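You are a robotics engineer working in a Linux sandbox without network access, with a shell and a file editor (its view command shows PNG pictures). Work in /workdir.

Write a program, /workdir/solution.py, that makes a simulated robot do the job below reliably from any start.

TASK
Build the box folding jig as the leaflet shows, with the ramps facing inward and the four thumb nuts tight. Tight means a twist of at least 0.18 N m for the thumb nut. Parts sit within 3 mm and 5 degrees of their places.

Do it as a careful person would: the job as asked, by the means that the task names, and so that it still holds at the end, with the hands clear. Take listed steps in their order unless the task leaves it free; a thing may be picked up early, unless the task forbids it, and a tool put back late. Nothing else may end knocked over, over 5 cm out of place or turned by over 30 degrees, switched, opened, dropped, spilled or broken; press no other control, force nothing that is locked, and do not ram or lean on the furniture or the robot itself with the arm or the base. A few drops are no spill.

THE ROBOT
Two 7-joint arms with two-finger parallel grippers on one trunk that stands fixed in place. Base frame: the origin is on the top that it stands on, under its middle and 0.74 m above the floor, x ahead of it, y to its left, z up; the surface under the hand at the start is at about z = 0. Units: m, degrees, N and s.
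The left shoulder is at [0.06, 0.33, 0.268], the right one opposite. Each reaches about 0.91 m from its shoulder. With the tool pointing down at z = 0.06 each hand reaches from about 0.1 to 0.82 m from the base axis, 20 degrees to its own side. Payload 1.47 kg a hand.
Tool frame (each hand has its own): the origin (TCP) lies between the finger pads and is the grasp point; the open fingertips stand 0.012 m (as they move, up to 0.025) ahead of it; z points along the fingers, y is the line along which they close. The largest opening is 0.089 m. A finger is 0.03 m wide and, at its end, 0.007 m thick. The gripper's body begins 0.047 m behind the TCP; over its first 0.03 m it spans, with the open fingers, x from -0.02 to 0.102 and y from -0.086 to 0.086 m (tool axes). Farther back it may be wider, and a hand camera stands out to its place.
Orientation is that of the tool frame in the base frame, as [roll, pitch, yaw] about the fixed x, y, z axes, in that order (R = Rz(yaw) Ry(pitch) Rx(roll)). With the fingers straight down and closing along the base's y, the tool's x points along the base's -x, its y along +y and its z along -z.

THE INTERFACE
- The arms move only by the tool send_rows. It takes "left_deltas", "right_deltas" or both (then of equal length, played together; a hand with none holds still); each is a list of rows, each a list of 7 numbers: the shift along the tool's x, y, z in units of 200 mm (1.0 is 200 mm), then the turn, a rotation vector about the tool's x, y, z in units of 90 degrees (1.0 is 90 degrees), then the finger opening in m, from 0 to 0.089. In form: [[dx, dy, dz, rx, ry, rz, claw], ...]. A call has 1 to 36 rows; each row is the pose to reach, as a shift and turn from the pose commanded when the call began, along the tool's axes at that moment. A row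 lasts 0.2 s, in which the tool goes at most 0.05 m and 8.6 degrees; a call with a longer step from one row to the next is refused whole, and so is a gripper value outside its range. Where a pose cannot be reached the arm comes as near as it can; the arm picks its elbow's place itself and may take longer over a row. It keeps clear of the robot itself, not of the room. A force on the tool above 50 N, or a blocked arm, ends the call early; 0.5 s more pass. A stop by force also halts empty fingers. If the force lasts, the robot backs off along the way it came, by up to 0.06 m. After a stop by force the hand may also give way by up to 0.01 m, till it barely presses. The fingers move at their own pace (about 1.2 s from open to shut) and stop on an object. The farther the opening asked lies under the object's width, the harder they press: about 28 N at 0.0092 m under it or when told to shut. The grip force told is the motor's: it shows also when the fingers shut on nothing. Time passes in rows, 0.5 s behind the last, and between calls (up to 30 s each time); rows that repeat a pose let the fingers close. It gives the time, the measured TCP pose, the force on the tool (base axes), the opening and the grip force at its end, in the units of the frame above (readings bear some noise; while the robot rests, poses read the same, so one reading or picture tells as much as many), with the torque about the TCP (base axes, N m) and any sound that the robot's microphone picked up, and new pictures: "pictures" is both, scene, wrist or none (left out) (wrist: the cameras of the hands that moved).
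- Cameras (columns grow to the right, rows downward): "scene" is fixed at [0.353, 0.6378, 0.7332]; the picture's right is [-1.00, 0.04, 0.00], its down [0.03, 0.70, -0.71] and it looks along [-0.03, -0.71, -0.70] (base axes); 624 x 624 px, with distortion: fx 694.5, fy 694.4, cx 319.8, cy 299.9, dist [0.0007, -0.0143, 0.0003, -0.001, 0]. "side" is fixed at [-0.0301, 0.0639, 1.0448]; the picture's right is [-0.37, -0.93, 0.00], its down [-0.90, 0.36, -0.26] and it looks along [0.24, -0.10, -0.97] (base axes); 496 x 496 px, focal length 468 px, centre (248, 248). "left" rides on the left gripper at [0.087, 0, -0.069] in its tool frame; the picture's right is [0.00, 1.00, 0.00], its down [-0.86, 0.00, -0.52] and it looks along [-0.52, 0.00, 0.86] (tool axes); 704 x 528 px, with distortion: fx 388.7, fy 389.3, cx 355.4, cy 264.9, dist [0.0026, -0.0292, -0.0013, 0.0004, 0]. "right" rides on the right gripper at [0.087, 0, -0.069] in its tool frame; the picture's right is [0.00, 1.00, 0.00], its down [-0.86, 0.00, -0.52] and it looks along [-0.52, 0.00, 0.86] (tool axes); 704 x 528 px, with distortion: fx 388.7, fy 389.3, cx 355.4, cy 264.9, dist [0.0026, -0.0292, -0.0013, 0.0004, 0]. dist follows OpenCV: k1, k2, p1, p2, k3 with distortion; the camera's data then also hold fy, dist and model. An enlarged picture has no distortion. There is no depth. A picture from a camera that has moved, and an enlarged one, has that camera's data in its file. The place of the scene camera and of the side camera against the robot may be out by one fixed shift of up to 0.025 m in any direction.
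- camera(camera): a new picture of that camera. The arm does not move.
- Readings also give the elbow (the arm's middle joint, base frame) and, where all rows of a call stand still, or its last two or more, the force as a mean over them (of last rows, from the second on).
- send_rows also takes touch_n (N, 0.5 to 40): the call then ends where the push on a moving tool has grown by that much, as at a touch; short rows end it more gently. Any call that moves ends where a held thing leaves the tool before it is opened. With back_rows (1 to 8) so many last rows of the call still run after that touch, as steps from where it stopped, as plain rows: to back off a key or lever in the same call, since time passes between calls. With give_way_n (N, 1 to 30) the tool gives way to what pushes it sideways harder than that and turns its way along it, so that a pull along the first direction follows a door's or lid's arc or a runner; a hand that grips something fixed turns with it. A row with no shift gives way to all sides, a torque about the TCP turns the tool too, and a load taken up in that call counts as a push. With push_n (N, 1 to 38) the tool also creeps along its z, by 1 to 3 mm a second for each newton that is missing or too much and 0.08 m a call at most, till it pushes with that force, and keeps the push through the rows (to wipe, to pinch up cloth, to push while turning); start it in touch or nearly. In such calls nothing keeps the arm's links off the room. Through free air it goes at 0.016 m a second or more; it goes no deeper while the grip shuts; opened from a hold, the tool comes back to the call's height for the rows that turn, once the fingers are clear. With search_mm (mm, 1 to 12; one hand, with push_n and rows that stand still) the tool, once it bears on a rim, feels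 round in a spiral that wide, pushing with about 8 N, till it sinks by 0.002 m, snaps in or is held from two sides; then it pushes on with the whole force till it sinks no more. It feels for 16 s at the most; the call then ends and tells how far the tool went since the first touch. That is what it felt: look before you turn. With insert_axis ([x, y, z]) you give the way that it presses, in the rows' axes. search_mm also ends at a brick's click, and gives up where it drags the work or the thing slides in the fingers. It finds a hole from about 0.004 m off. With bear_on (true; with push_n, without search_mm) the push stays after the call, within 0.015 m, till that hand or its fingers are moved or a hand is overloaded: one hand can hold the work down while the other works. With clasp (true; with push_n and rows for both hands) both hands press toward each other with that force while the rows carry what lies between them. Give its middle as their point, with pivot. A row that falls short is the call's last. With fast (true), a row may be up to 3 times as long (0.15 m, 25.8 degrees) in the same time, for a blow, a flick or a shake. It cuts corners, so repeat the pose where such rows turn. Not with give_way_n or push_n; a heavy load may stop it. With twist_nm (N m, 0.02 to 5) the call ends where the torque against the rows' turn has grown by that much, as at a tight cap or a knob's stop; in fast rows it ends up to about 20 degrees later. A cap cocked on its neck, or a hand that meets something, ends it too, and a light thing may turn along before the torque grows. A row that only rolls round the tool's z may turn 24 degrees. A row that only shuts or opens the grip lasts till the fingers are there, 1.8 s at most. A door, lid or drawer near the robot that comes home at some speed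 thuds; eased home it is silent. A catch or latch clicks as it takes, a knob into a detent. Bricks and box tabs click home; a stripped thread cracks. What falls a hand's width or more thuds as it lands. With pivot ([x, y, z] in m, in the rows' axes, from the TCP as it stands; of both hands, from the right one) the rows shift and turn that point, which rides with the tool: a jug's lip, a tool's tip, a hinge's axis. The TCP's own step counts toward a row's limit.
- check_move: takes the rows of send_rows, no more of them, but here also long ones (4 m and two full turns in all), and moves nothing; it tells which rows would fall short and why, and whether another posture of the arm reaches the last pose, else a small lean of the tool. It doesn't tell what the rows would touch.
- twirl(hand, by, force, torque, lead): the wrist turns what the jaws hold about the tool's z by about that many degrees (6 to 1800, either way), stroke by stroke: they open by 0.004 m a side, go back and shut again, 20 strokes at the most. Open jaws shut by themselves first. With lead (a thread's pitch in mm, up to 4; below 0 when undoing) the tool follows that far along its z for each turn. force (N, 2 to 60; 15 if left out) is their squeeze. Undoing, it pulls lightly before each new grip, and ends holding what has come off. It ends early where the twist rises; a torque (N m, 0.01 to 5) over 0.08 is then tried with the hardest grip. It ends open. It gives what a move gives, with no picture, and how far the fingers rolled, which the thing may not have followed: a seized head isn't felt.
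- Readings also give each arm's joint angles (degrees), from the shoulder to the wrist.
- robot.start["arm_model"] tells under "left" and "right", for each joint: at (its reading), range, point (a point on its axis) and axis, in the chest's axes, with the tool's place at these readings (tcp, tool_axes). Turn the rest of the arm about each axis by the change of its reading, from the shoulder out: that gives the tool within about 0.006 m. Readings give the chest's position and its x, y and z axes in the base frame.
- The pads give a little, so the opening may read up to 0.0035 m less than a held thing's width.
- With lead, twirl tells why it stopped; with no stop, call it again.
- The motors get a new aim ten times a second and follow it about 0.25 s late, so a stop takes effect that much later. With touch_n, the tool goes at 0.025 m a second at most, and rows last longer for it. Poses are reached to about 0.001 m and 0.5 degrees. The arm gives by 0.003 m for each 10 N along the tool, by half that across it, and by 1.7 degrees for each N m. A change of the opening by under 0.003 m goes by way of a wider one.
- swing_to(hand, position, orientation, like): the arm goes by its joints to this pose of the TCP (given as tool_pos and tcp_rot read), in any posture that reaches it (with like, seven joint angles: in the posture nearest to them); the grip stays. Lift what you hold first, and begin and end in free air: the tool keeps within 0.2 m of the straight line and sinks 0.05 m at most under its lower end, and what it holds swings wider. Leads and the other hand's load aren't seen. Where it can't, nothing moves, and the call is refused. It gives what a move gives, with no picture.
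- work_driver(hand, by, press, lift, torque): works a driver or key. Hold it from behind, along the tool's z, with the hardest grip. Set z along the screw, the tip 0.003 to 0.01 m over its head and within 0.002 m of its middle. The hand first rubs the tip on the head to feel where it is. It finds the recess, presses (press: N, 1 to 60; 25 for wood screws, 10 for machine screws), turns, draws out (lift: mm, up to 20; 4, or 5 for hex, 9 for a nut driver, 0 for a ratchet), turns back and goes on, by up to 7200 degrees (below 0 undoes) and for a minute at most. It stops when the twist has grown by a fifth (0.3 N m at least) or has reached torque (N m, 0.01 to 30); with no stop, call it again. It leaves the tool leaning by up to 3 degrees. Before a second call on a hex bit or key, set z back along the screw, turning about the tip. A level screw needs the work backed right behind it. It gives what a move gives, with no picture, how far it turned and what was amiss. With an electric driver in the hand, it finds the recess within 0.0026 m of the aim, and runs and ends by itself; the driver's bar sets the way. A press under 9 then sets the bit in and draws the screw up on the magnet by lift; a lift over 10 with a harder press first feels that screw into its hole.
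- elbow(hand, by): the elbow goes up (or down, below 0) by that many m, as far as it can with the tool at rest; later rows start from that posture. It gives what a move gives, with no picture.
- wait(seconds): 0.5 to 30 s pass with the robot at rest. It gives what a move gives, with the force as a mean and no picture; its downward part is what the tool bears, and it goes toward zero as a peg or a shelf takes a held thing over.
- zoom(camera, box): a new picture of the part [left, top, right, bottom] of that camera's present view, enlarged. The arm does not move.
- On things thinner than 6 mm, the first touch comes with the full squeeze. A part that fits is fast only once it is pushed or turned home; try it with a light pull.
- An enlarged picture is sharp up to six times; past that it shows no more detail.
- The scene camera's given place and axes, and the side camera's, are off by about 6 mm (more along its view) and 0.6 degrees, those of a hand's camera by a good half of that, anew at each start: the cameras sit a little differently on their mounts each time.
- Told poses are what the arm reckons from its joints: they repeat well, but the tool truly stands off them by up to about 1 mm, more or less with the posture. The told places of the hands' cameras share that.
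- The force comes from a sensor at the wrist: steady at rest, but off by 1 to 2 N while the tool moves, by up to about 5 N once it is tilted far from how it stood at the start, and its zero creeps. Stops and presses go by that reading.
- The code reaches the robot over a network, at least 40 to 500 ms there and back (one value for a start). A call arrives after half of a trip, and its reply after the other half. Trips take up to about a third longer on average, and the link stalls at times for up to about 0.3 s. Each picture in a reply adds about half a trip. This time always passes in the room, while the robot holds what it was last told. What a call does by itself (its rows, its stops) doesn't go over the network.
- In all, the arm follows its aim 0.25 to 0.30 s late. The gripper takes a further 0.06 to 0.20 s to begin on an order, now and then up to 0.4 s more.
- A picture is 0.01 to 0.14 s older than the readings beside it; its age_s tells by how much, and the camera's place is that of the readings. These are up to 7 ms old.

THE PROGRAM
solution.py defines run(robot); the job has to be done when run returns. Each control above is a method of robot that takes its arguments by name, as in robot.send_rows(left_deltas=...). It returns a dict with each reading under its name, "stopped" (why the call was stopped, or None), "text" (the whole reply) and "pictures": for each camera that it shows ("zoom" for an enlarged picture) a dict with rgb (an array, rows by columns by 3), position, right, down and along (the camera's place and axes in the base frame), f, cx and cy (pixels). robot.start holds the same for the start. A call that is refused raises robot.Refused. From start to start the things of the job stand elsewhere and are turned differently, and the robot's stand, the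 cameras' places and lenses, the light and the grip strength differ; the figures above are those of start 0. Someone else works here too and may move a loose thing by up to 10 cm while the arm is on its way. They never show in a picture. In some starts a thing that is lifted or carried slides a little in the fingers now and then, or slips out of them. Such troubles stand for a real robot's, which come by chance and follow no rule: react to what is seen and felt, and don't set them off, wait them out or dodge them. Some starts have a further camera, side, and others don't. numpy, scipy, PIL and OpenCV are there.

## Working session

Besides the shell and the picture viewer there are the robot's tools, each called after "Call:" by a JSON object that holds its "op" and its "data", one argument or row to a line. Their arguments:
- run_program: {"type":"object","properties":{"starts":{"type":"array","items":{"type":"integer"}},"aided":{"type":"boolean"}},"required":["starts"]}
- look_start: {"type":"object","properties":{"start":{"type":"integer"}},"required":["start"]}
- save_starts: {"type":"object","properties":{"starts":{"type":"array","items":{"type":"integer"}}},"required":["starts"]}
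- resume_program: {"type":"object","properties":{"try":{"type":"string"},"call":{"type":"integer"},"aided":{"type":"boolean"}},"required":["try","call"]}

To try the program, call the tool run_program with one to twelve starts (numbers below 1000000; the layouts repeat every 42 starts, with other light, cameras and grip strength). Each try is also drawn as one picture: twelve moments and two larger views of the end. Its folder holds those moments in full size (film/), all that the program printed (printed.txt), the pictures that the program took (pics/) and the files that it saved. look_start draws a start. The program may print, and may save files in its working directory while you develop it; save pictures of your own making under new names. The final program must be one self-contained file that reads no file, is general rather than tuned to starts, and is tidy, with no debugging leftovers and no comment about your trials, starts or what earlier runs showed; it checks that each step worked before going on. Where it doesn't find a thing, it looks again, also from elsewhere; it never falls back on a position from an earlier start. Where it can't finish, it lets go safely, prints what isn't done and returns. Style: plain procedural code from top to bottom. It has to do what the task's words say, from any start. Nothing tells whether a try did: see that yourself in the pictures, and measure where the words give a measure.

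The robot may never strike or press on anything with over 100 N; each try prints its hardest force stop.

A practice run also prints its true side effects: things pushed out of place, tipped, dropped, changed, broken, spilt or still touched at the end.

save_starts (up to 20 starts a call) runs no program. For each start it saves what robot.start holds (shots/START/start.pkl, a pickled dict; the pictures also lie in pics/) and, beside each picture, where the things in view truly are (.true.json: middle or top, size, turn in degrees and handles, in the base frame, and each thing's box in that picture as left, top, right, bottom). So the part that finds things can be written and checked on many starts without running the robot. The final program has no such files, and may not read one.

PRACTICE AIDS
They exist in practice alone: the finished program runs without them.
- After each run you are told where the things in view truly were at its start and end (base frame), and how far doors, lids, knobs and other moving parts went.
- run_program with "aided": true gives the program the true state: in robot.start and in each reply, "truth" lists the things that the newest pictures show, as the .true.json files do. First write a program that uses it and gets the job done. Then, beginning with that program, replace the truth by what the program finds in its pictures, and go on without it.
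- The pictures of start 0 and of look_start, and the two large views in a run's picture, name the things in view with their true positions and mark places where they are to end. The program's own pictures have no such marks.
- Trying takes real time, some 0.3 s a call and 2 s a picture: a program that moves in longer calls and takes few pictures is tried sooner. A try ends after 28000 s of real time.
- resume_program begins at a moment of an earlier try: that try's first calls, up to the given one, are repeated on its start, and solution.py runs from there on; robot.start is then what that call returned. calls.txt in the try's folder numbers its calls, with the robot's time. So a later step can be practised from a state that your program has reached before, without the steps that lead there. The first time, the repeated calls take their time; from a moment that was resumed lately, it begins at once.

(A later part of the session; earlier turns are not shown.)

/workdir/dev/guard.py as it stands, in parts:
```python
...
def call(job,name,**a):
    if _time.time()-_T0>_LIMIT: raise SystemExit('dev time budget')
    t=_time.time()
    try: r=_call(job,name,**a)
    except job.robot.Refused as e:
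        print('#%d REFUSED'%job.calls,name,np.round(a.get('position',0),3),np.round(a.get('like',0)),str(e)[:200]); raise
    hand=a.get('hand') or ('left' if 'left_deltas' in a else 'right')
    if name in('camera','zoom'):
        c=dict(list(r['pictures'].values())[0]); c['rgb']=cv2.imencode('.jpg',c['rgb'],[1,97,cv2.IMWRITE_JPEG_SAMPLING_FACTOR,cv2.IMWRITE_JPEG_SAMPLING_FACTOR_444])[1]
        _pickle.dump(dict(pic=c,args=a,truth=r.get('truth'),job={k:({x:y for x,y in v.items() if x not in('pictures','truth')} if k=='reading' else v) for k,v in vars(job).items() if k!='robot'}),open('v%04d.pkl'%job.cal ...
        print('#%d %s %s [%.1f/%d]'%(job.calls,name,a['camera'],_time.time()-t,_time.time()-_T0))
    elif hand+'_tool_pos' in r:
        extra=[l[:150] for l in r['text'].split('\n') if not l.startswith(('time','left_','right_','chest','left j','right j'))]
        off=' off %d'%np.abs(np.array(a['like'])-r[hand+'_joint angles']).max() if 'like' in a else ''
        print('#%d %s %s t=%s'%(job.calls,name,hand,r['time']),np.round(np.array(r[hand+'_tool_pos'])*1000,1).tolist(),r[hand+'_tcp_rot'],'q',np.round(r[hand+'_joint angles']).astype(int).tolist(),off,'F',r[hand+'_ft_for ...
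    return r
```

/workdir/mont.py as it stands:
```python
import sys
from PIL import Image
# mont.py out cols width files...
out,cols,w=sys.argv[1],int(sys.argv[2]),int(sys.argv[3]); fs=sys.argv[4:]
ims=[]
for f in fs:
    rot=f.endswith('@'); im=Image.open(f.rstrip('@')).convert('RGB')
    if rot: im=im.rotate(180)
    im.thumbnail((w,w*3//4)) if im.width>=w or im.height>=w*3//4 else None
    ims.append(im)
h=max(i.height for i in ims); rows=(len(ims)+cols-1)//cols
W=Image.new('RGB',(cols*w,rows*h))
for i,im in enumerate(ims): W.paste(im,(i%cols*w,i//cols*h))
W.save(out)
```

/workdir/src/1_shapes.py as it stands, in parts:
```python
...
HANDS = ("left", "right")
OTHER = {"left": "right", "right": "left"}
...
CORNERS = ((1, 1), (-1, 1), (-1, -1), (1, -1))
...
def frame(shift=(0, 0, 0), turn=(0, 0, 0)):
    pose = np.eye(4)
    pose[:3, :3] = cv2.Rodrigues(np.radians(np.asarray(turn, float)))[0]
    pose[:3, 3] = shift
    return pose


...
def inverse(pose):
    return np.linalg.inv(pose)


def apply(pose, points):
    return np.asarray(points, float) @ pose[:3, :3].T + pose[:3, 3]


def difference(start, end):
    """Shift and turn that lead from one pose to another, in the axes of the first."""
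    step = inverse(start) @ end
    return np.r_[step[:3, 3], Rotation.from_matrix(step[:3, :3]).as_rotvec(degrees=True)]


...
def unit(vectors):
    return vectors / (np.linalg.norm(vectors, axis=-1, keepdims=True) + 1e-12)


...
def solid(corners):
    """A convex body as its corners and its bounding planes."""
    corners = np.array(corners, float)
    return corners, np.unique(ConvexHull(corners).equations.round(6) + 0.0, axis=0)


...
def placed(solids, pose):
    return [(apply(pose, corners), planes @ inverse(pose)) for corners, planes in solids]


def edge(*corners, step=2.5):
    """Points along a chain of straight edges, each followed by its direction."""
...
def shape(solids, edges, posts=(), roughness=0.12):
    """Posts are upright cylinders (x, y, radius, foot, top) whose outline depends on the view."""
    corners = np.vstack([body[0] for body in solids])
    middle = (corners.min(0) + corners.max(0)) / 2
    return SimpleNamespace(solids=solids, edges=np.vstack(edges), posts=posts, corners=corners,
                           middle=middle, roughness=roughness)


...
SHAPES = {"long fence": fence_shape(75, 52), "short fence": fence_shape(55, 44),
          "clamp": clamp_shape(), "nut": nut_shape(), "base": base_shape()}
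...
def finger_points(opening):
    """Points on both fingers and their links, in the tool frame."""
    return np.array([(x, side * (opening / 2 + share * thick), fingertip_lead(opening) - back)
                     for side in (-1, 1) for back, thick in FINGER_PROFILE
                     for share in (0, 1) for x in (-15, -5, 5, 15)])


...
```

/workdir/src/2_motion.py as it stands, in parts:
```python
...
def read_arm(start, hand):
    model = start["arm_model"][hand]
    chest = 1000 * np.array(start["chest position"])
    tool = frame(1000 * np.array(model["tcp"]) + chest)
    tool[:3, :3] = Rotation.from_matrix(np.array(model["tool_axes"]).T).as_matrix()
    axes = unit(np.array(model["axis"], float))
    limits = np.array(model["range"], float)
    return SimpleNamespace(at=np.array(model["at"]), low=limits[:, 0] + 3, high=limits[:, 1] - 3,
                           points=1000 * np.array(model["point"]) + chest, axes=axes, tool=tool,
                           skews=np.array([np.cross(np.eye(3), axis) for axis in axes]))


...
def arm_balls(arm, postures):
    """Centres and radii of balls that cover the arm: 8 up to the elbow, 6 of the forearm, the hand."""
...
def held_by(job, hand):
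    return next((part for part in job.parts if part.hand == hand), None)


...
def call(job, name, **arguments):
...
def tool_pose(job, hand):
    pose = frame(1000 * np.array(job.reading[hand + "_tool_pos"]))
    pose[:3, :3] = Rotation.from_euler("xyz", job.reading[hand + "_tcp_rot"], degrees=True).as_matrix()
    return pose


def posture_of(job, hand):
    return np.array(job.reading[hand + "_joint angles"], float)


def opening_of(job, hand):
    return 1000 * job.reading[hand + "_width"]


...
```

View /tmp/sv4.png

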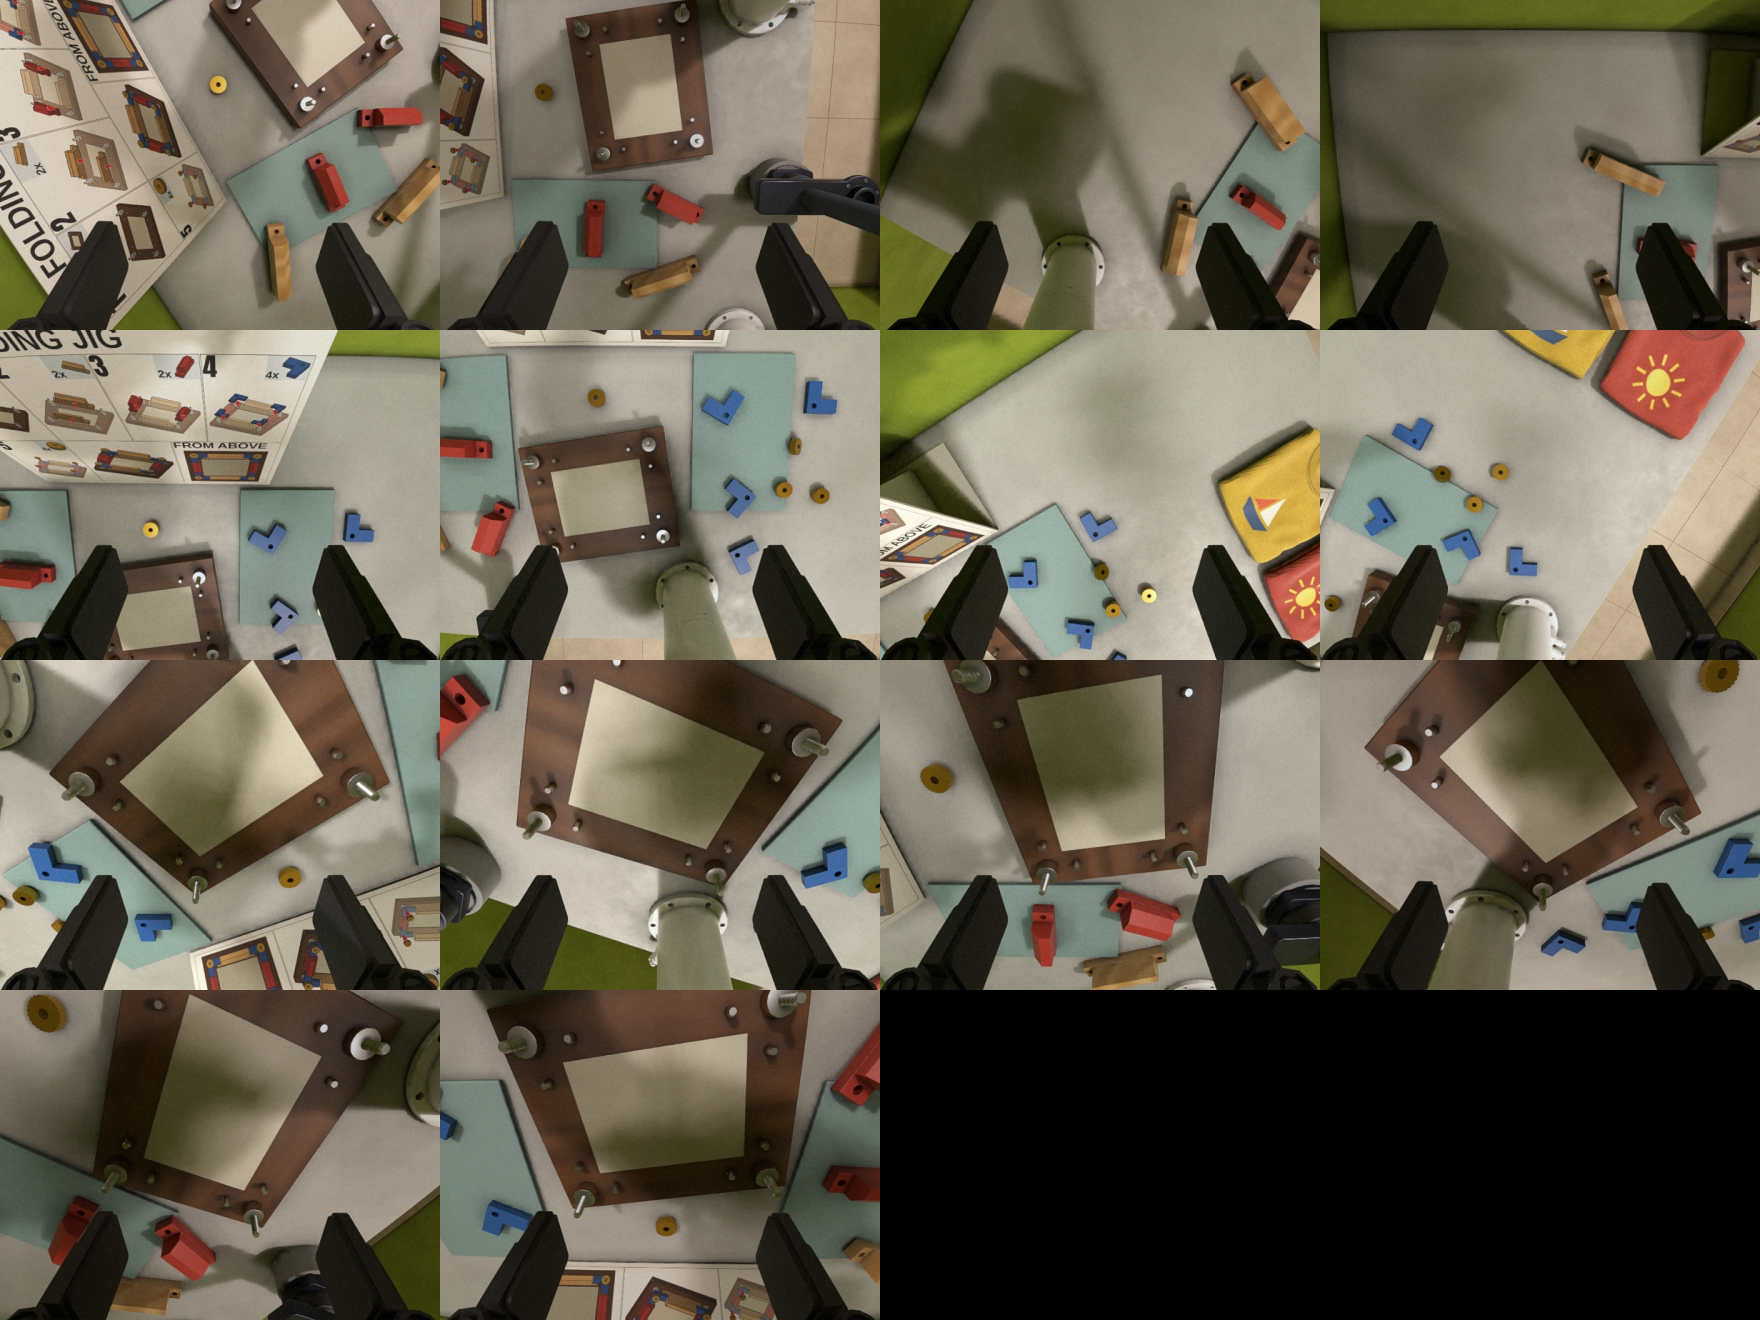

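View /tmp/sv29.png

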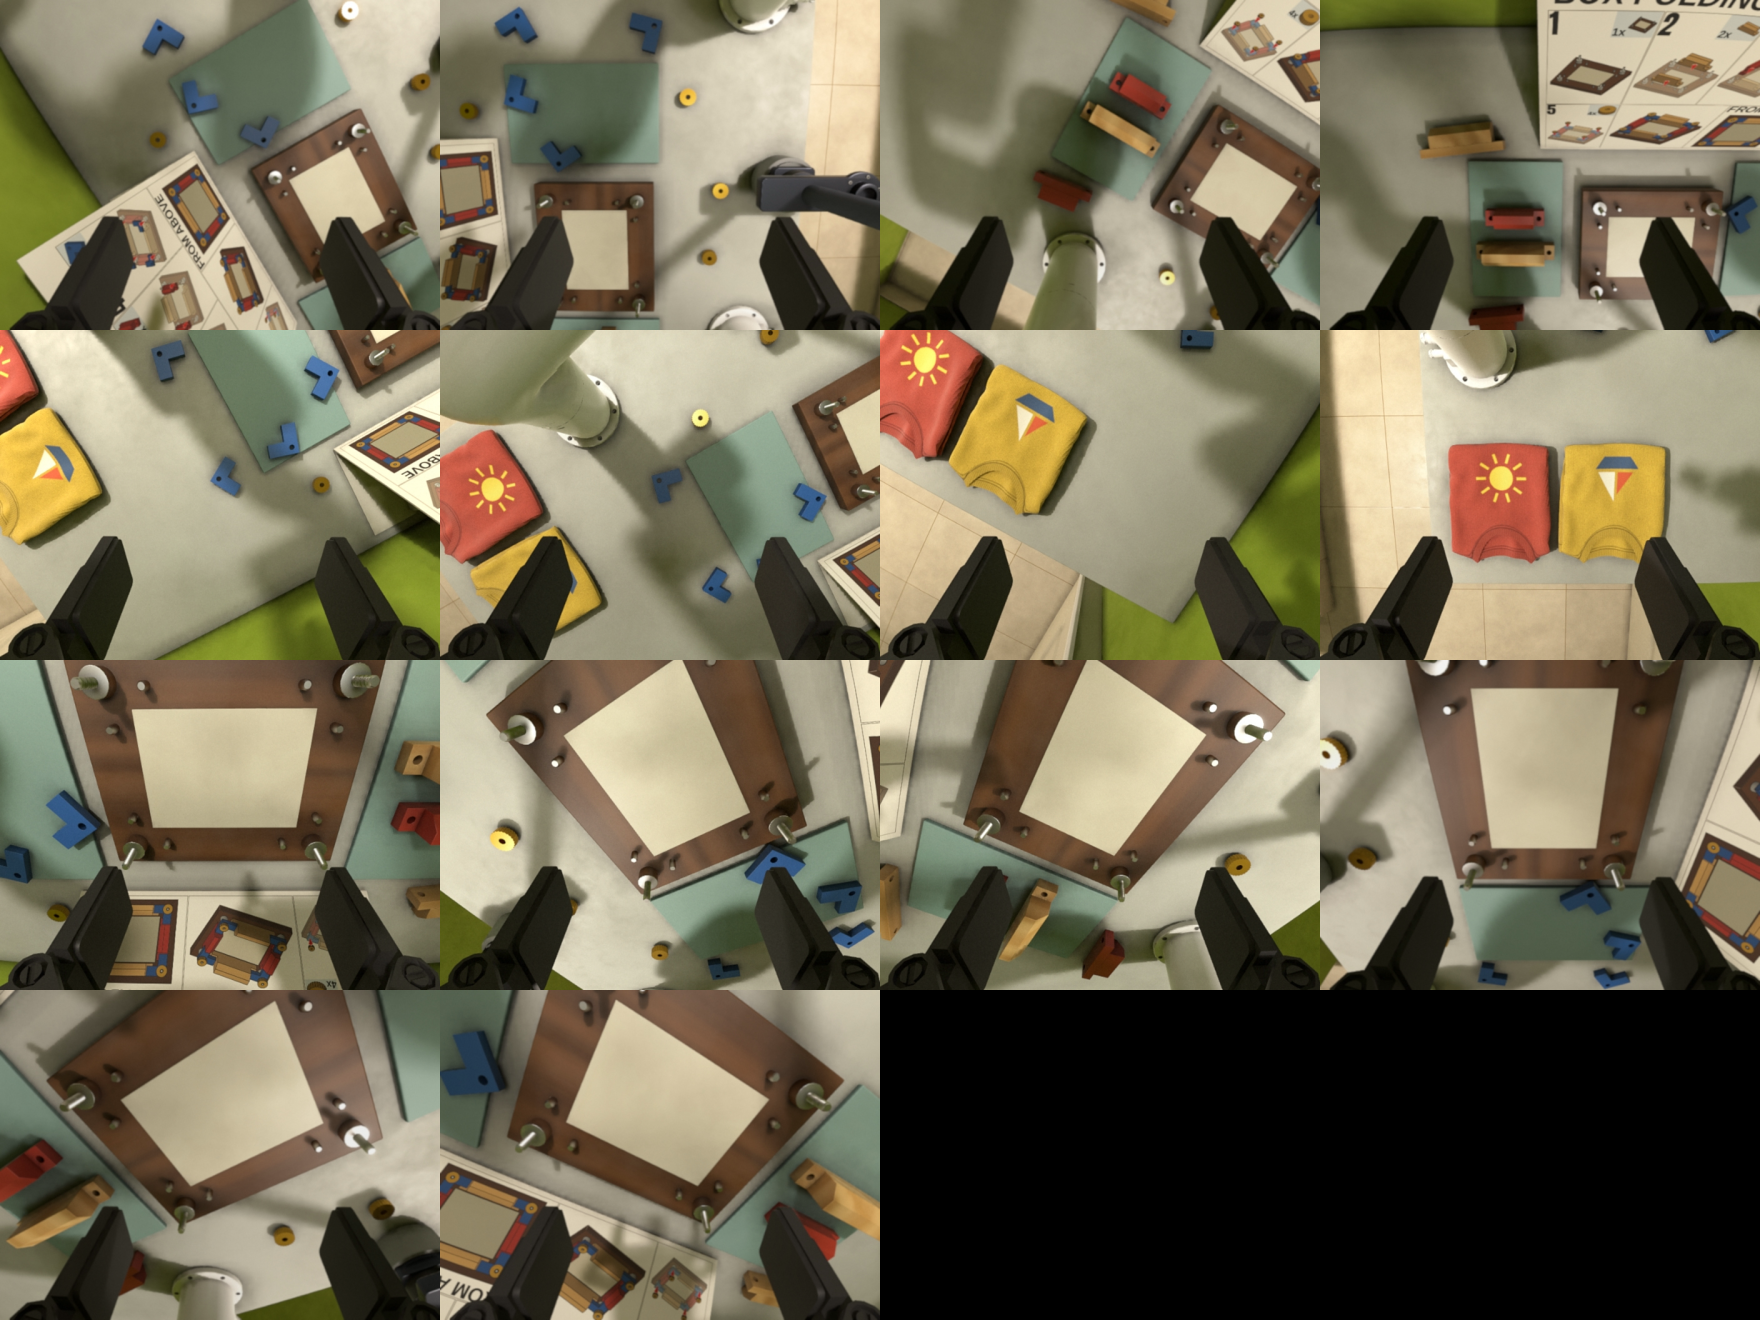

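```bash
cd /workdir && cat > src/3_seeing.py <<'EOF'


# ---------------------------------------------------------------- pictures

def finger_solids(opening, margin=0.0):
    points = finger_points(opening).reshape(2, -1, 3)
    return [solid(np.vstack([finger + margin * np.array(step) for step in product((-1, 1), repeat=3)]))
            for finger in points]


def camera_of(job, view):
    return view.told @ job.mounts[view.hand]


def project(job, view, points):
    """Pixels and depths of points in a view."""
    local = apply(inverse(camera_of(job, view)), points)
    return local[..., :2] / np.maximum(local[..., 2:], 5) * view.focal + view.centre, local[..., 2]


def sight_lines(job, view, pixels):
    """Rays through pixels, scaled to a depth of 1."""
    flat = (np.asarray(pixels, float) - view.centre) / view.focal
    return np.concatenate([flat, np.ones_like(flat[..., :1])], axis=-1) @ camera_of(job, view)[:3, :3].T


def sample(image, pixels):
    """Values of an image at a table of pixels; zero outside it."""
    return cv2.remap(image, np.clip(pixels, -9, 9999).astype(np.float32), None, cv2.INTER_LINEAR)


def paint(job, view, solids):
    """Mask of the pixels that the solids cover."""
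    mask = np.zeros(view.rgb.shape[:2], np.uint8)
    for corners, _ in solids:
        pixels, depths = project(job, view, corners)
        if depths.min() < 10 < depths.max():
            pixels, depths = project(job, view, np.linspace(corners[:, None], corners[None], 30))
        if depths.max() > 10:
            hull = cv2.convexHull((16 * pixels[depths > 10]).round().astype(np.int32))
            cv2.fillConvexPoly(mask, hull, 1, shift=4)
    return mask


def grown(mask, pixels):
    kernel = cv2.getStructuringElement(cv2.MORPH_ELLIPSE, (2 * abs(pixels) + 1,) * 2)
    return (cv2.dilate if pixels > 0 else cv2.erode)(mask.astype(np.uint8), kernel)


def take_view(job, hand):
    """A picture of a hand's camera without its distortion, and what the robot hides in it."""
    picture = call(job, "camera", camera=hand)["pictures"][hand]
    focal = np.array([picture["f"], picture.get("fy", picture["f"])])
    centre = np.array([picture["cx"], picture["cy"]]) - 0.5
    lens = np.array([(focal[0], 0, centre[0]), (0, focal[1], centre[1]), (0, 0, 1)])
    layers = np.dstack([picture["rgb"], np.ones(picture["rgb"].shape[:2])]).astype(np.float32)
    layers = cv2.undistort(layers, lens, np.array(picture.get("dist", np.zeros(5)), float))
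    told = frame(1000 * np.array(picture["position"]))
    told[:3, :3] = Rotation.from_matrix(np.c_[picture["right"], picture["down"], picture["along"]]).as_matrix()
    view = SimpleNamespace(hand=hand, rgb=layers[..., :3].copy(), focal=focal, centre=centre, told=told,
                           clear=(layers[..., 3] > 0.99).astype(np.uint8), load=held_by(job, hand), colours=None)
    fingers = finger_solids(opening_of(job, hand), 0.3 if view.load else 1.5)
    view.fingers = placed(fingers, tool_pose(job, hand))
    for arm, count in ((hand, 10), (OTHER[hand], None)):
        centres, radii = arm_balls(job.arms[arm], posture_of(job, arm))
        for pixel, depth, radius in zip(*project(job, view, centres[0, :count]), radii):
            if depth > 2 * radius:
                cv2.circle(view.clear, pixel.astype(int).tolist(), int(focal[0] * radius / depth), 0, -1)
    return view


def hidden(eye, points, solids):
    """Which points lie behind or inside the solids, seen from the eye."""
    rays, covered = points - eye, np.zeros(len(points), bool)
    for _, planes in solids:
        height, slope = planes[:, :3] @ eye + planes[:, 3] + 0.15, rays @ planes[:, :3].T
        crossing = -height / np.where(np.abs(slope) < 1e-9, 1e-9, slope)
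        covered |= np.where(slope < 0, crossing, 0).max(1, initial=0) < np.where(slope < 0, 1, crossing).min(1, initial=1)
    return covered


def visible_edges(job, view, kind, pose, screens):
    """Points and directions of a shape's edges that a view shows, in the shape's own frame."""
    model, eye = SHAPES[kind], camera_of(job, view)[:3, 3]
    own_eye, edges = apply(inverse(pose), eye), [model.edges]
    for x, y, radius, foot, top in model.posts:
        bearing = np.arctan2(own_eye[1] - y, own_eye[0] - x)
        opening = np.arccos(min(1, radius / np.hypot(own_eye[0] - x, own_eye[1] - y)))
        for angle in (bearing - opening, bearing + opening):
            rim = (x + radius * np.cos(angle), y + radius * np.sin(angle))
            edges.append(edge((*rim, foot), (*rim, top)))
    edges = np.vstack(edges)
    edges = edges[np.abs((unit(edges[:, :3] - own_eye) * edges[:, 3:]).sum(1)) < 0.97]
    points = apply(pose, edges[:, :3])
    pixels, depths = project(job, view, points)
    around = pixels[:, None] + 4 * np.array(CORNERS)
    shown = (depths > 30) & sample(view.clear, around).all(1)
    return edges[shown][~hidden(eye, points[shown], placed(model.solids, pose) + view.fingers + screens)]


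def measure_edges(job, view, edges, pose, reach):
    """For each edge point: pixels to the nearest clear edge in the picture, its strength, and the
    direction in space in which a shift moves the point across the edge (in pixels for each mm)."""
    camera, points = camera_of(job, view), apply(pose, edges[:, :3])
    pixels, depths = project(job, view, points)
    along = unit(project(job, view, points + edges[:, 3:] @ pose[:3, :3].T)[0] - pixels)
    across = along[:, ::-1] * [1, -1]
    offsets = np.arange(-reach - 1.25, reach + 1.3, 0.5)
    line = pixels[:, None] + offsets[:, None] * across[:, None]
    profile = sum(sample(view.rgb, line + side * along[:, None]) for side in (-1.2, 0, 1.2)) / 3
    change = profile[:, 3:] - profile[:, :-3]
    slope = np.linalg.norm(2 * change - change.mean(2, keepdims=True), axis=2)
    slope /= profile.mean((1, 2))[:, None] + 60
    before, here, after = slope[:, :-2], slope[:, 1:-1], slope[:, 2:]
    places = offsets[1:-4] + 0.75 + 0.25 * (after - before) / np.maximum(2 * here - before - after, 1e-6)
    strength = np.where((here > before) & (here >= after), here ** 2 / (here ** 2 + 0.1 ** 2), 0)
    best = np.arange(len(edges)), (strength / (1 + (places / reach) ** 2)).argmax(1)
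    normals = np.c_[across * view.focal, -(across * (pixels - view.centre)).sum(1)] / depths[:, None]
    return np.clip(places[best], -reach, reach), strength[best], normals @ camera[:3, :3].T


def levers_about(pose, points, normals):
    """How edge points move across their edges with a shift and turn in the axes of a pose."""
    normals = normals @ pose[:3, :3]
    return np.c_[normals, np.radians(np.cross(apply(inverse(pose), points), normals))]


def fit(job, views, kind, guess, slack, screens=(), reaches=(5, 4, 3, 2, 2), mount_slack=1e-6):
    """Moves a shape, within the slack along its own axes, till its edges lie on those in the views.
    Returns the pose and the share of its edges that were found. Can fit the cameras' mounts too."""
    model, pose, support = SHAPES[kind], guess, 0.0
    middle = frame(model.middle)
    stiffness = 1 / np.r_[slack, np.resize(mount_slack, 12)] ** 2
    for reach in reaches:
        pull = np.r_[difference(pose @ middle, guess @ middle), np.zeros(12)] * stiffness
        matrix, found = np.diag(stiffness), [np.zeros(5)]
        for view in views:
            edges = visible_edges(job, view, kind, pose, list(screens))
            if len(edges):
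                misses, strength, normals = measure_edges(job, view, edges, pose, reach)
                points, levers = apply(pose, edges[:, :3]), np.zeros((len(edges), 3, 6))
                levers[:, 0] = levers_about(pose @ middle, points, normals)
                levers[:, 1 + HANDS.index(view.hand)] = -levers_about(camera_of(job, view), points, normals)
                levers = levers.reshape(-1, 18)
                scatter = 0.3 * reach + model.roughness * np.linalg.norm(normals, axis=1)
                agreement = strength / (1 + (misses / (1.5 * scatter)) ** 2) ** 2
                weighted = levers.T * agreement * strength / (3 * scatter ** 2)
                matrix, pull = matrix + weighted @ levers, pull + weighted @ misses
                found.append(agreement)
        steps = [frame(*step) for step in np.linalg.solve(matrix, pull).reshape(3, 2, 3)]
        pose, support = pose @ middle @ steps[0] @ inverse(middle), np.concatenate(found).mean()
        for hand, step in zip(HANDS, steps[1:]):
            job.mounts[hand] = job.mounts[hand] @ step
    return pose, support
EOF
cat > dev/vlib.py <<'EOF'
import sys,pickle,glob,json,time,types,cv2,numpy as np
np.set_printoptions(precision=2,suppress=True,linewidth=200)
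S=types.ModuleType('S'); exec(compile(''.join(open(f).read() for f in sorted(glob.glob('/workdir/src/*.py'))),'ALL','exec'),S.__dict__)
KIND={'jig base':'base','long fence':'long fence','short fence':'short fence','corner clamp':'clamp','thumb nut':'nut','jig leaflet':'leaflet','clamp board':'board','fence board':'board'}
def load(f):
    d=pickle.load(open(f,'rb')); d['pic']['rgb']=cv2.imdecode(d['pic']['rgb'],1); return d
class Rob:
    def camera(s,camera): return {'pictures':{camera:s.pic}}
def job_of(d):
    job=types.SimpleNamespace(**d['job']); job.robot=Rob(); job.calls=0
    if not hasattr(job,'whites'): job.whites={}
    return job
def view_of(job,d):
    job.reading=d['job']['reading']; job.robot.pic=d['pic']; v=S.take_view(job,d['args']['camera']); v.truth=d['truth']; return v
def run_views(folder):
    ds=[load(f) for f in sorted(glob.glob(folder+'/v*.pkl'))]; job=job_of(ds[0]); vs=[view_of(job,d) for d in ds]
    T={}
    for d in ds:
        for t in d['truth'] or []: T[t['name'],tuple(t.get('centre',()))]=t
    return job,vs,[t for t in T.values() if t['name'] in KIND]
def tpose(t):
    k=KIND[t['name']]; P=S.frame(np.array(t['centre'])*1000,(0,0,t['yaw']))
    return P@S.frame(-S.SHAPES[k].middle)
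def draw(job,v,things,scale=1,screens=[]):
    im=cv2.resize(v.rgb.clip(0,255).astype(np.uint8),None,fx=scale,fy=scale,interpolation=cv2.INTER_CUBIC if scale>1 else cv2.INTER_AREA)
    for k,P in things:
        e=S.visible_edges(job,v,k,P,screens)
        if len(e):
            for u in (S.project(job,v,S.apply(P,e[:,:3]))[0]+.5)*scale-.5: cv2.circle(im,(int(u[0]*16),int(u[1]*16)),10,(0,255,0),-1,cv2.LINE_AA,4)
    return im
def mont(ims,cols,out):
    ims=list(ims)
    while len(ims)%cols: ims.append(np.zeros_like(ims[0]))
    cv2.imwrite(out,np.vstack([np.hstack(ims[i:i+cols]) for i in range(0,len(ims),cols)])[...,::-1])
EOF
cat > /tmp/c1.py <<'EOF'
import sys; sys.path.insert(0,'/workdir/dev'); from vlib import *
for s in (4,11,17,29,35,37):
    job,vs,T=run_views(f'runs/010_start{s}')
    B=tpose([t for t in T if t['name']=='jig base'][0]); t0=time.time()
    P,sup=S.fit(job,vs,'base',B,(20,20,.05,.01,.01,5),reaches=(14,12,10,8,6,4,3,2,2,2),mount_slack=(3,3,5,.3,.3,.3))
    print(s,'base',S.difference(B,P),'sup %.2f'%sup,'L',S.difference(np.eye(4),job.mounts['left']),'R',S.difference(np.eye(4),job.mounts['right']),'%.1fs'%(time.time()-t0))
    for v in vs[8:]:
        Q,sup=S.fit(job,[v],'base',P,(9,9,9,9,9,9)); print('    ',v.hand,S.difference(P,Q),'%.2f'%sup)
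    pickle.dump((job.mounts,P),open(f'/tmp/cal{s}.pkl','wb'))
EOF
python3 /tmp/c1.py
```

```text
4 base [ 0.81 -0.37  0.   -0.    0.    0.43] sup 0.78 L [ 0.26 -2.42  3.97  0.24 -0.13 -0.44] R [ 1.29 -1.71  2.72 -0.47 -0.1   0.04] 0.9s
     right [-0.06 -0.27  0.15  0.   -0.01 -0.  ] 0.86
     right [-0.12 -0.17 -0.09  0.   -0.02  0.01] 0.87
     right [-0.13 -0.36 -0.15 -0.05  0.01 -0.01] 0.84
     left [ 0.29  0.25 -0.14 -0.01 -0.11 -0.02] 0.85
     left [ 0.04  0.55  0.12 -0.15  0.09 -0.04] 0.84
     left [ 0.    0.29  0.19  0.12  0.07 -0.04] 0.83
11 base [ 1.16  0.38 -0.01  0.   -0.01  0.06] sup 0.81 L [ 1.05 -2.93  2.85  0.02 -0.11 -0.28] R [ 3.33  1.71 -0.22  0.06  0.   -0.14] 0.9s
     right [-0.12  0.08  0.3  -0.05 -0.17 -0.06] 0.86
     right [-0.2   0.12 -0.04  0.04  0.06 -0.03] 0.87
     right [-0.17  0.01 -0.23  0.2  -0.12 -0.02] 0.85
     left [ 0.14  0.09  0.04  0.03 -0.09 -0.  ] 0.83
     left [ 0.05 -0.03  0.08  0.1  -0.16 -0.  ] 0.83
     left [ 0.22 -0.11  0.03 -0.01 -0.05 -0.  ] 0.79
17 base [-0.22  1.3  -0.02  0.   -0.    0.03] sup 0.80 L [-2.97 -0.61 -0.02  0.23  0.26 -0.15] R [ 1.43  1.53 -9.07  0.15 -0.01 -0.02] 0.9s
     right [ 0.14 -0.21  0.2  -0.14  0.04 -0.04] 0.86
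     right [ 0.23 -0.12 -0.    0.07  0.08 -0.04] 0.87
     right [ 0.53 -0.1   0.11  0.08 -0.1  -0.02] 0.86
     left [-0.2   0.15  0.01 -0.06  0.    0.08] 0.82
     left [-0.15  0.17 -0.03  0.12 -0.14  0.03] 0.83
     left [-0.39  0.15  0.12  0.04 -0.02  0.06] 0.83
29 base [ 1.18  0.15 -0.01 -0.   -0.    0.04] sup 0.69 L [-1.66 -0.82  2.81 -0.02 -0.14 -0.2 ] R [-0.51  1.88  0.89 -0.38 -0.19 -0.14] 0.9s
     right [ 0.12  0.08 -0.21 -0.04  0.01  0.01] 0.80
     right [ 0.14 -0.05  0.34  0.08 -0.19  0.02] 0.84
     right [ 0.45 -0.04 -0.12 -0.07 -0.19 -0.01] 0.83
     left [-0.78  0.21  0.57 -0.07  0.09  0.01] 0.75
     left [-0.44  0.33  0.44  0.09 -0.09 -0.01] 0.75
     left [-0.26 -0.09  0.16 -0.07 -0.23 -0.09] 0.72
35 base [ 1.12  0.17 -0.01  0.   -0.   -0.07] sup 0.83 L [ 3.45 -1.87  4.82  0.35 -0.03  0.07] R [-4.78 -2.3  -5.01 -0.15  0.04 -0.18] 0.9s
     right [ 0.13  0.01  0.12 -0.01  0.05 -0.08] 0.85
     right [ 0.06  0.02 -0.15  0.08  0.04  0.02] 0.88
     right [ 0.12 -0.03  0.06  0.07 -0.02  0.04] 0.85
     left [-0.07  0.07  0.08 -0.12  0.15 -0.05] 0.83
     left [-0.1   0.12  0.2   0.19 -0.09 -0.01] 0.83
     left [-0.05 -0.18  0.11 -0.18 -0.12  0.05] 0.81
37 base [ 0.05  0.26 -0.01 -0.    0.    0.05] sup 0.72 L [ 1.28 -3.42 -4.41  0.02 -0.11  0.06] R [-1.82  0.6   1.64 -0.4   0.09 -0.22] 0.9s
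     right [-0.12  0.01 -0.22 -0.01 -0.03 -0.03] 0.81
     right [-0.24 -0.22 -0.24 -0.21  0.06 -0.09] 0.84
     right [-0.18 -0.18  0.19  0.12  0.2  -0.01] 0.82
     left [ 0.1   0.18  0.32 -0.08  0.15 -0.01] 0.82
     left [ 0.42  0.46  0.24  0.1  -0.04  0.01] 0.78
     left [ 0.06  0.07  0.24 -0.17 -0.06 -0.01] 0.76
```

```bash
cd /workdir && cat > /tmp/lf.py <<'EOF'
import sys; sys.path.insert(0,'/workdir/dev'); from vlib import *
from itertools import combinations
ims=[]
for s in (4,11,17,29,35,37):
    job,vs,T=run_views(f'runs/010_start{s}'); job.mounts,_=pickle.load(open(f'/tmp/cal{s}.pkl','rb'))
    t=[t for t in T if t['name']=='jig leaflet'][0]; L=S.frame([t['centre'][0]*1000,t['centre'][1]*1000,0],(0,0,t['yaw']+90))
    sift=cv2.SIFT_create(); F=[sift.detectAndCompute(v.rgb.astype(np.uint8),None) for v in vs]; X=[]
    for i,j in combinations(range(len(vs)),2):
        for m,n in cv2.BFMatcher().knnMatch(F[i][1],F[j][1],2):
            if m.distance<.75*n.distance:
                a,b=S.camera_of(job,vs[i])[:3,3],S.camera_of(job,vs[j])[:3,3]
                u,w=S.sight_lines(job,vs[i],F[i][0][m.queryIdx].pt),S.sight_lines(job,vs[j],F[j][0][m.trainIdx].pt)
                k=np.linalg.lstsq(np.c_[u,-w],b-a,rcond=None)[0]
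                if np.linalg.norm(a+k[0]*u-b-k[1]*w)<1.5: X.append(S.apply(S.inverse(L),a+k[0]*u))
    X=np.array(X); X=X[(abs(X[:,0])<100)&(abs(X[:,1])<215)&(X[:,2]>5)&(abs(X[:,0]+97-X[:,2]*.7)<25)]
    r=S.least_squares(lambda p:X[:,0]-p[0]-p[1]*X[:,2]-p[2]*X[:,1],[-97,.7,0],loss='cauchy')
    print(s,t,len(X),r.x.round(3).tolist(),np.degrees(np.arctan(r.x[1])),X[:,2].max())
    a=np.radians(35); u,w=np.meshgrid(np.arange(240,-240,-1.),np.arange(350,-20,-1.))
    G=S.apply(L,np.dstack([-96+w*np.sin(a),u,w*np.cos(a)]))
    best=max(vs[:8],key=lambda v:S.sample(v.clear&(1-S.paint(job,v,v.fingers)),S.project(job,v,G)[0]).sum()*(S.apply(S.inverse(L),S.camera_of(job,v)[:3,3])[0]<-60))
    ims.append(S.sample(best.rgb,S.project(job,best,G)[0]).astype(np.uint8))
mont(ims,3,'/tmp/lf.png')
EOF
python3 /tmp/lf.py; python3 mont.py /tmp/sc.png 4 400 shots/{1,2,3,13,17,22,34,40}/pics/000_scene.png
```

```text
4 {'name': 'jig leaflet', 'centre': [0.617, -0.181, 0.133], 'size': [0.42, 0.193, 0.265], 'yaw': -91.0, 'tilt': 0, 'foot_top_z': [0.0, 0.265]} 79 [-99.083, 0.578, -0.007] 30.011448006018906 179.72935347268998
11 {'name': 'jig leaflet', 'centre': [0.608, -0.27, 0.133], 'size': [0.42, 0.193, 0.265], 'yaw': -90.0, 'tilt': 0, 'foot_top_z': [0.0, 0.265]} 109 [-100.438, 0.574, 0.004] 29.861903672320423 123.36054730006362
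17 {'name': 'jig leaflet', 'centre': [0.573, -0.21, 0.133], 'size': [0.42, 0.193, 0.265], 'yaw': -92.0, 'tilt': 0, 'foot_top_z': [0.0, 0.265]} 188 [-97.449, 0.559, -0.005] 29.195672027365354 105.64725134542294
29 {'name': 'jig leaflet', 'centre': [0.628, 0.128, 0.133], 'size': [0.42, 0.193, 0.265], 'yaw': -90.0, 'tilt': 0, 'foot_top_z': [0.0, 0.265]} 96 [-98.05, 0.558, -0.005] 29.176717140351283 119.53402568148942
35 {'name': 'jig leaflet', 'centre': [0.578, -0.216, 0.133], 'size': [0.42, 0.193, 0.265], 'yaw': -90.0, 'tilt': 0, 'foot_top_z': [0.0, 0.265]} 192 [-99.14, 0.568, -0.001] 29.588457659664304 105.61598549469409
37 {'name': 'jig leaflet', 'centre': [0.608, 0.03, 0.133], 'size': [0.42, 0.193, 0.265], 'yaw': -90.0, 'tilt': 0, 'foot_top_z': [0.0, 0.265]} 206 [-100.98, 0.584, -0.012] 30.283950199414935 167.8650344434156
```

View /tmp/lf.png

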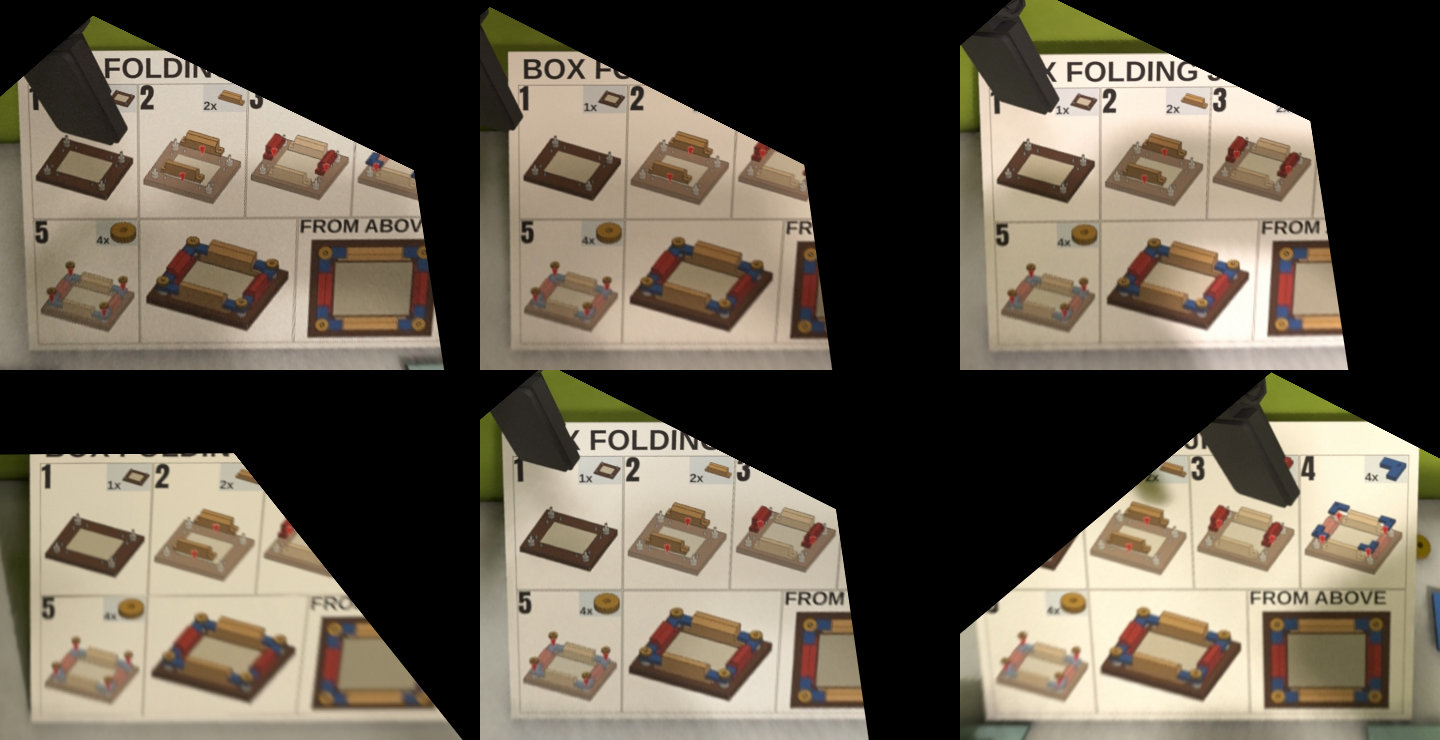

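View /tmp/sc.png

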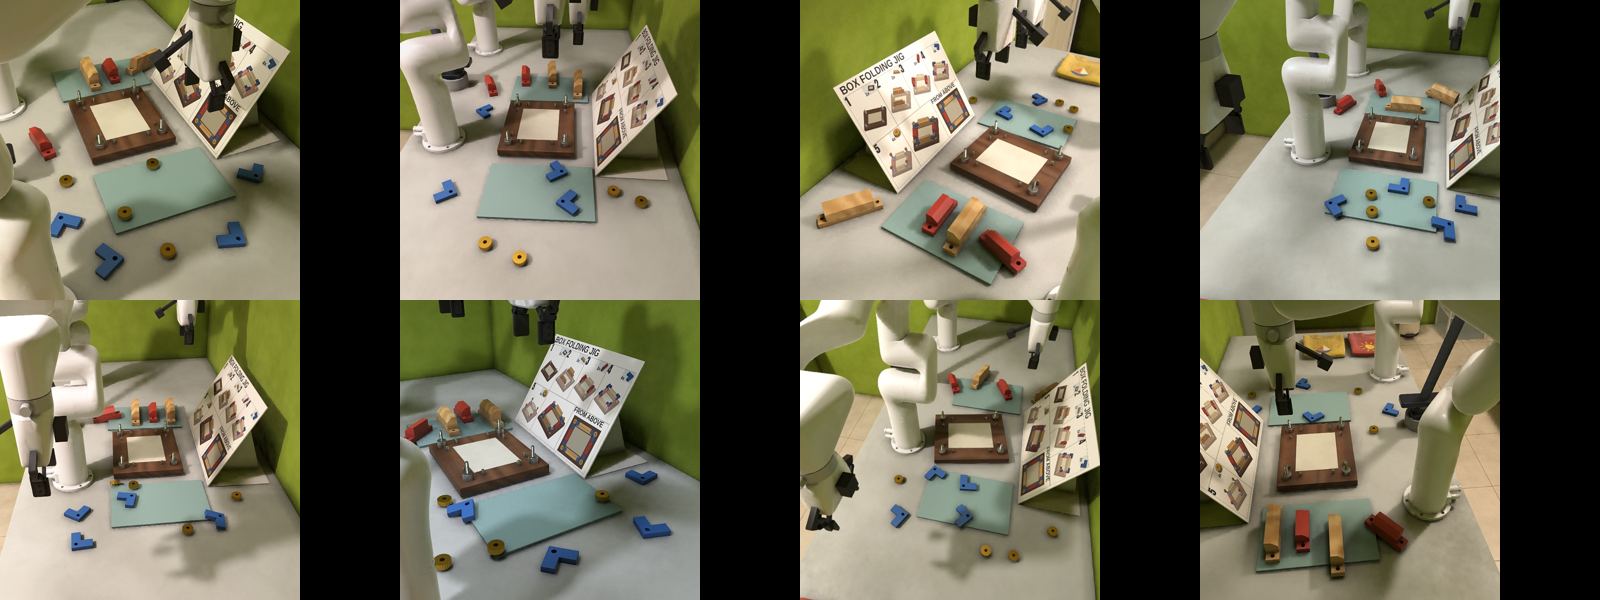

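```bash
cd /workdir && cat > /tmp/lf2.py <<'EOF'
import sys; sys.path.insert(0,'/workdir/dev'); from vlib import *
st=[]
for s in (4,11,17,29,35,37):
    job,vs,T=run_views(f'runs/010_start{s}'); job.mounts,_=pickle.load(open(f'/tmp/cal{s}.pkl','rb'))
    t=[t for t in T if t['name']=='jig leaflet'][0]; L=S.frame([t['centre'][0]*1000,t['centre'][1]*1000,0],(0,0,t['yaw']+90))
    a=np.radians(30); u,w=np.meshgrid(np.arange(240,-240,-.5),np.arange(330,-20,-.5))
    G=S.apply(L,np.dstack([-99.3+w*np.sin(a),u,w*np.cos(a)]))
    for v in vs:
        px,dp=S.project(job,v,G); ok=S.sample(v.clear&(1-S.paint(job,v,v.fingers)),px)*(dp>20)
        im=S.sample(v.rgb,px); im[ok==0]=np.nan
        if ok.mean()>.3: st.append(im.astype(np.float16))
im=np.nan_to_num(np.nanmedian(np.array(st),0)).astype(np.uint8)
for y in range(-200,201,50): cv2.putText(im,str(y),(int((240-y)*2)-10,695),0,.45,(0,0,255)); cv2.line(im,(int((240-y)*2),670),(int((240-y)*2),680),(0,0,255))
for w in range(0,301,50): cv2.putText(im,str(w),(0,int((330-w)*2)+4),0,.45,(0,0,255)); cv2.line(im,(30,int((330-w)*2)),(45,int((330-w)*2)),(0,0,255))
mont([im],1,'/tmp/lf.png')
EOF
python3 /tmp/lf2.py 2>&1 | tail -1
```

```text
  im=np.nan_to_num(np.nanmedian(np.array(st),0)).astype(np.uint8)
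```

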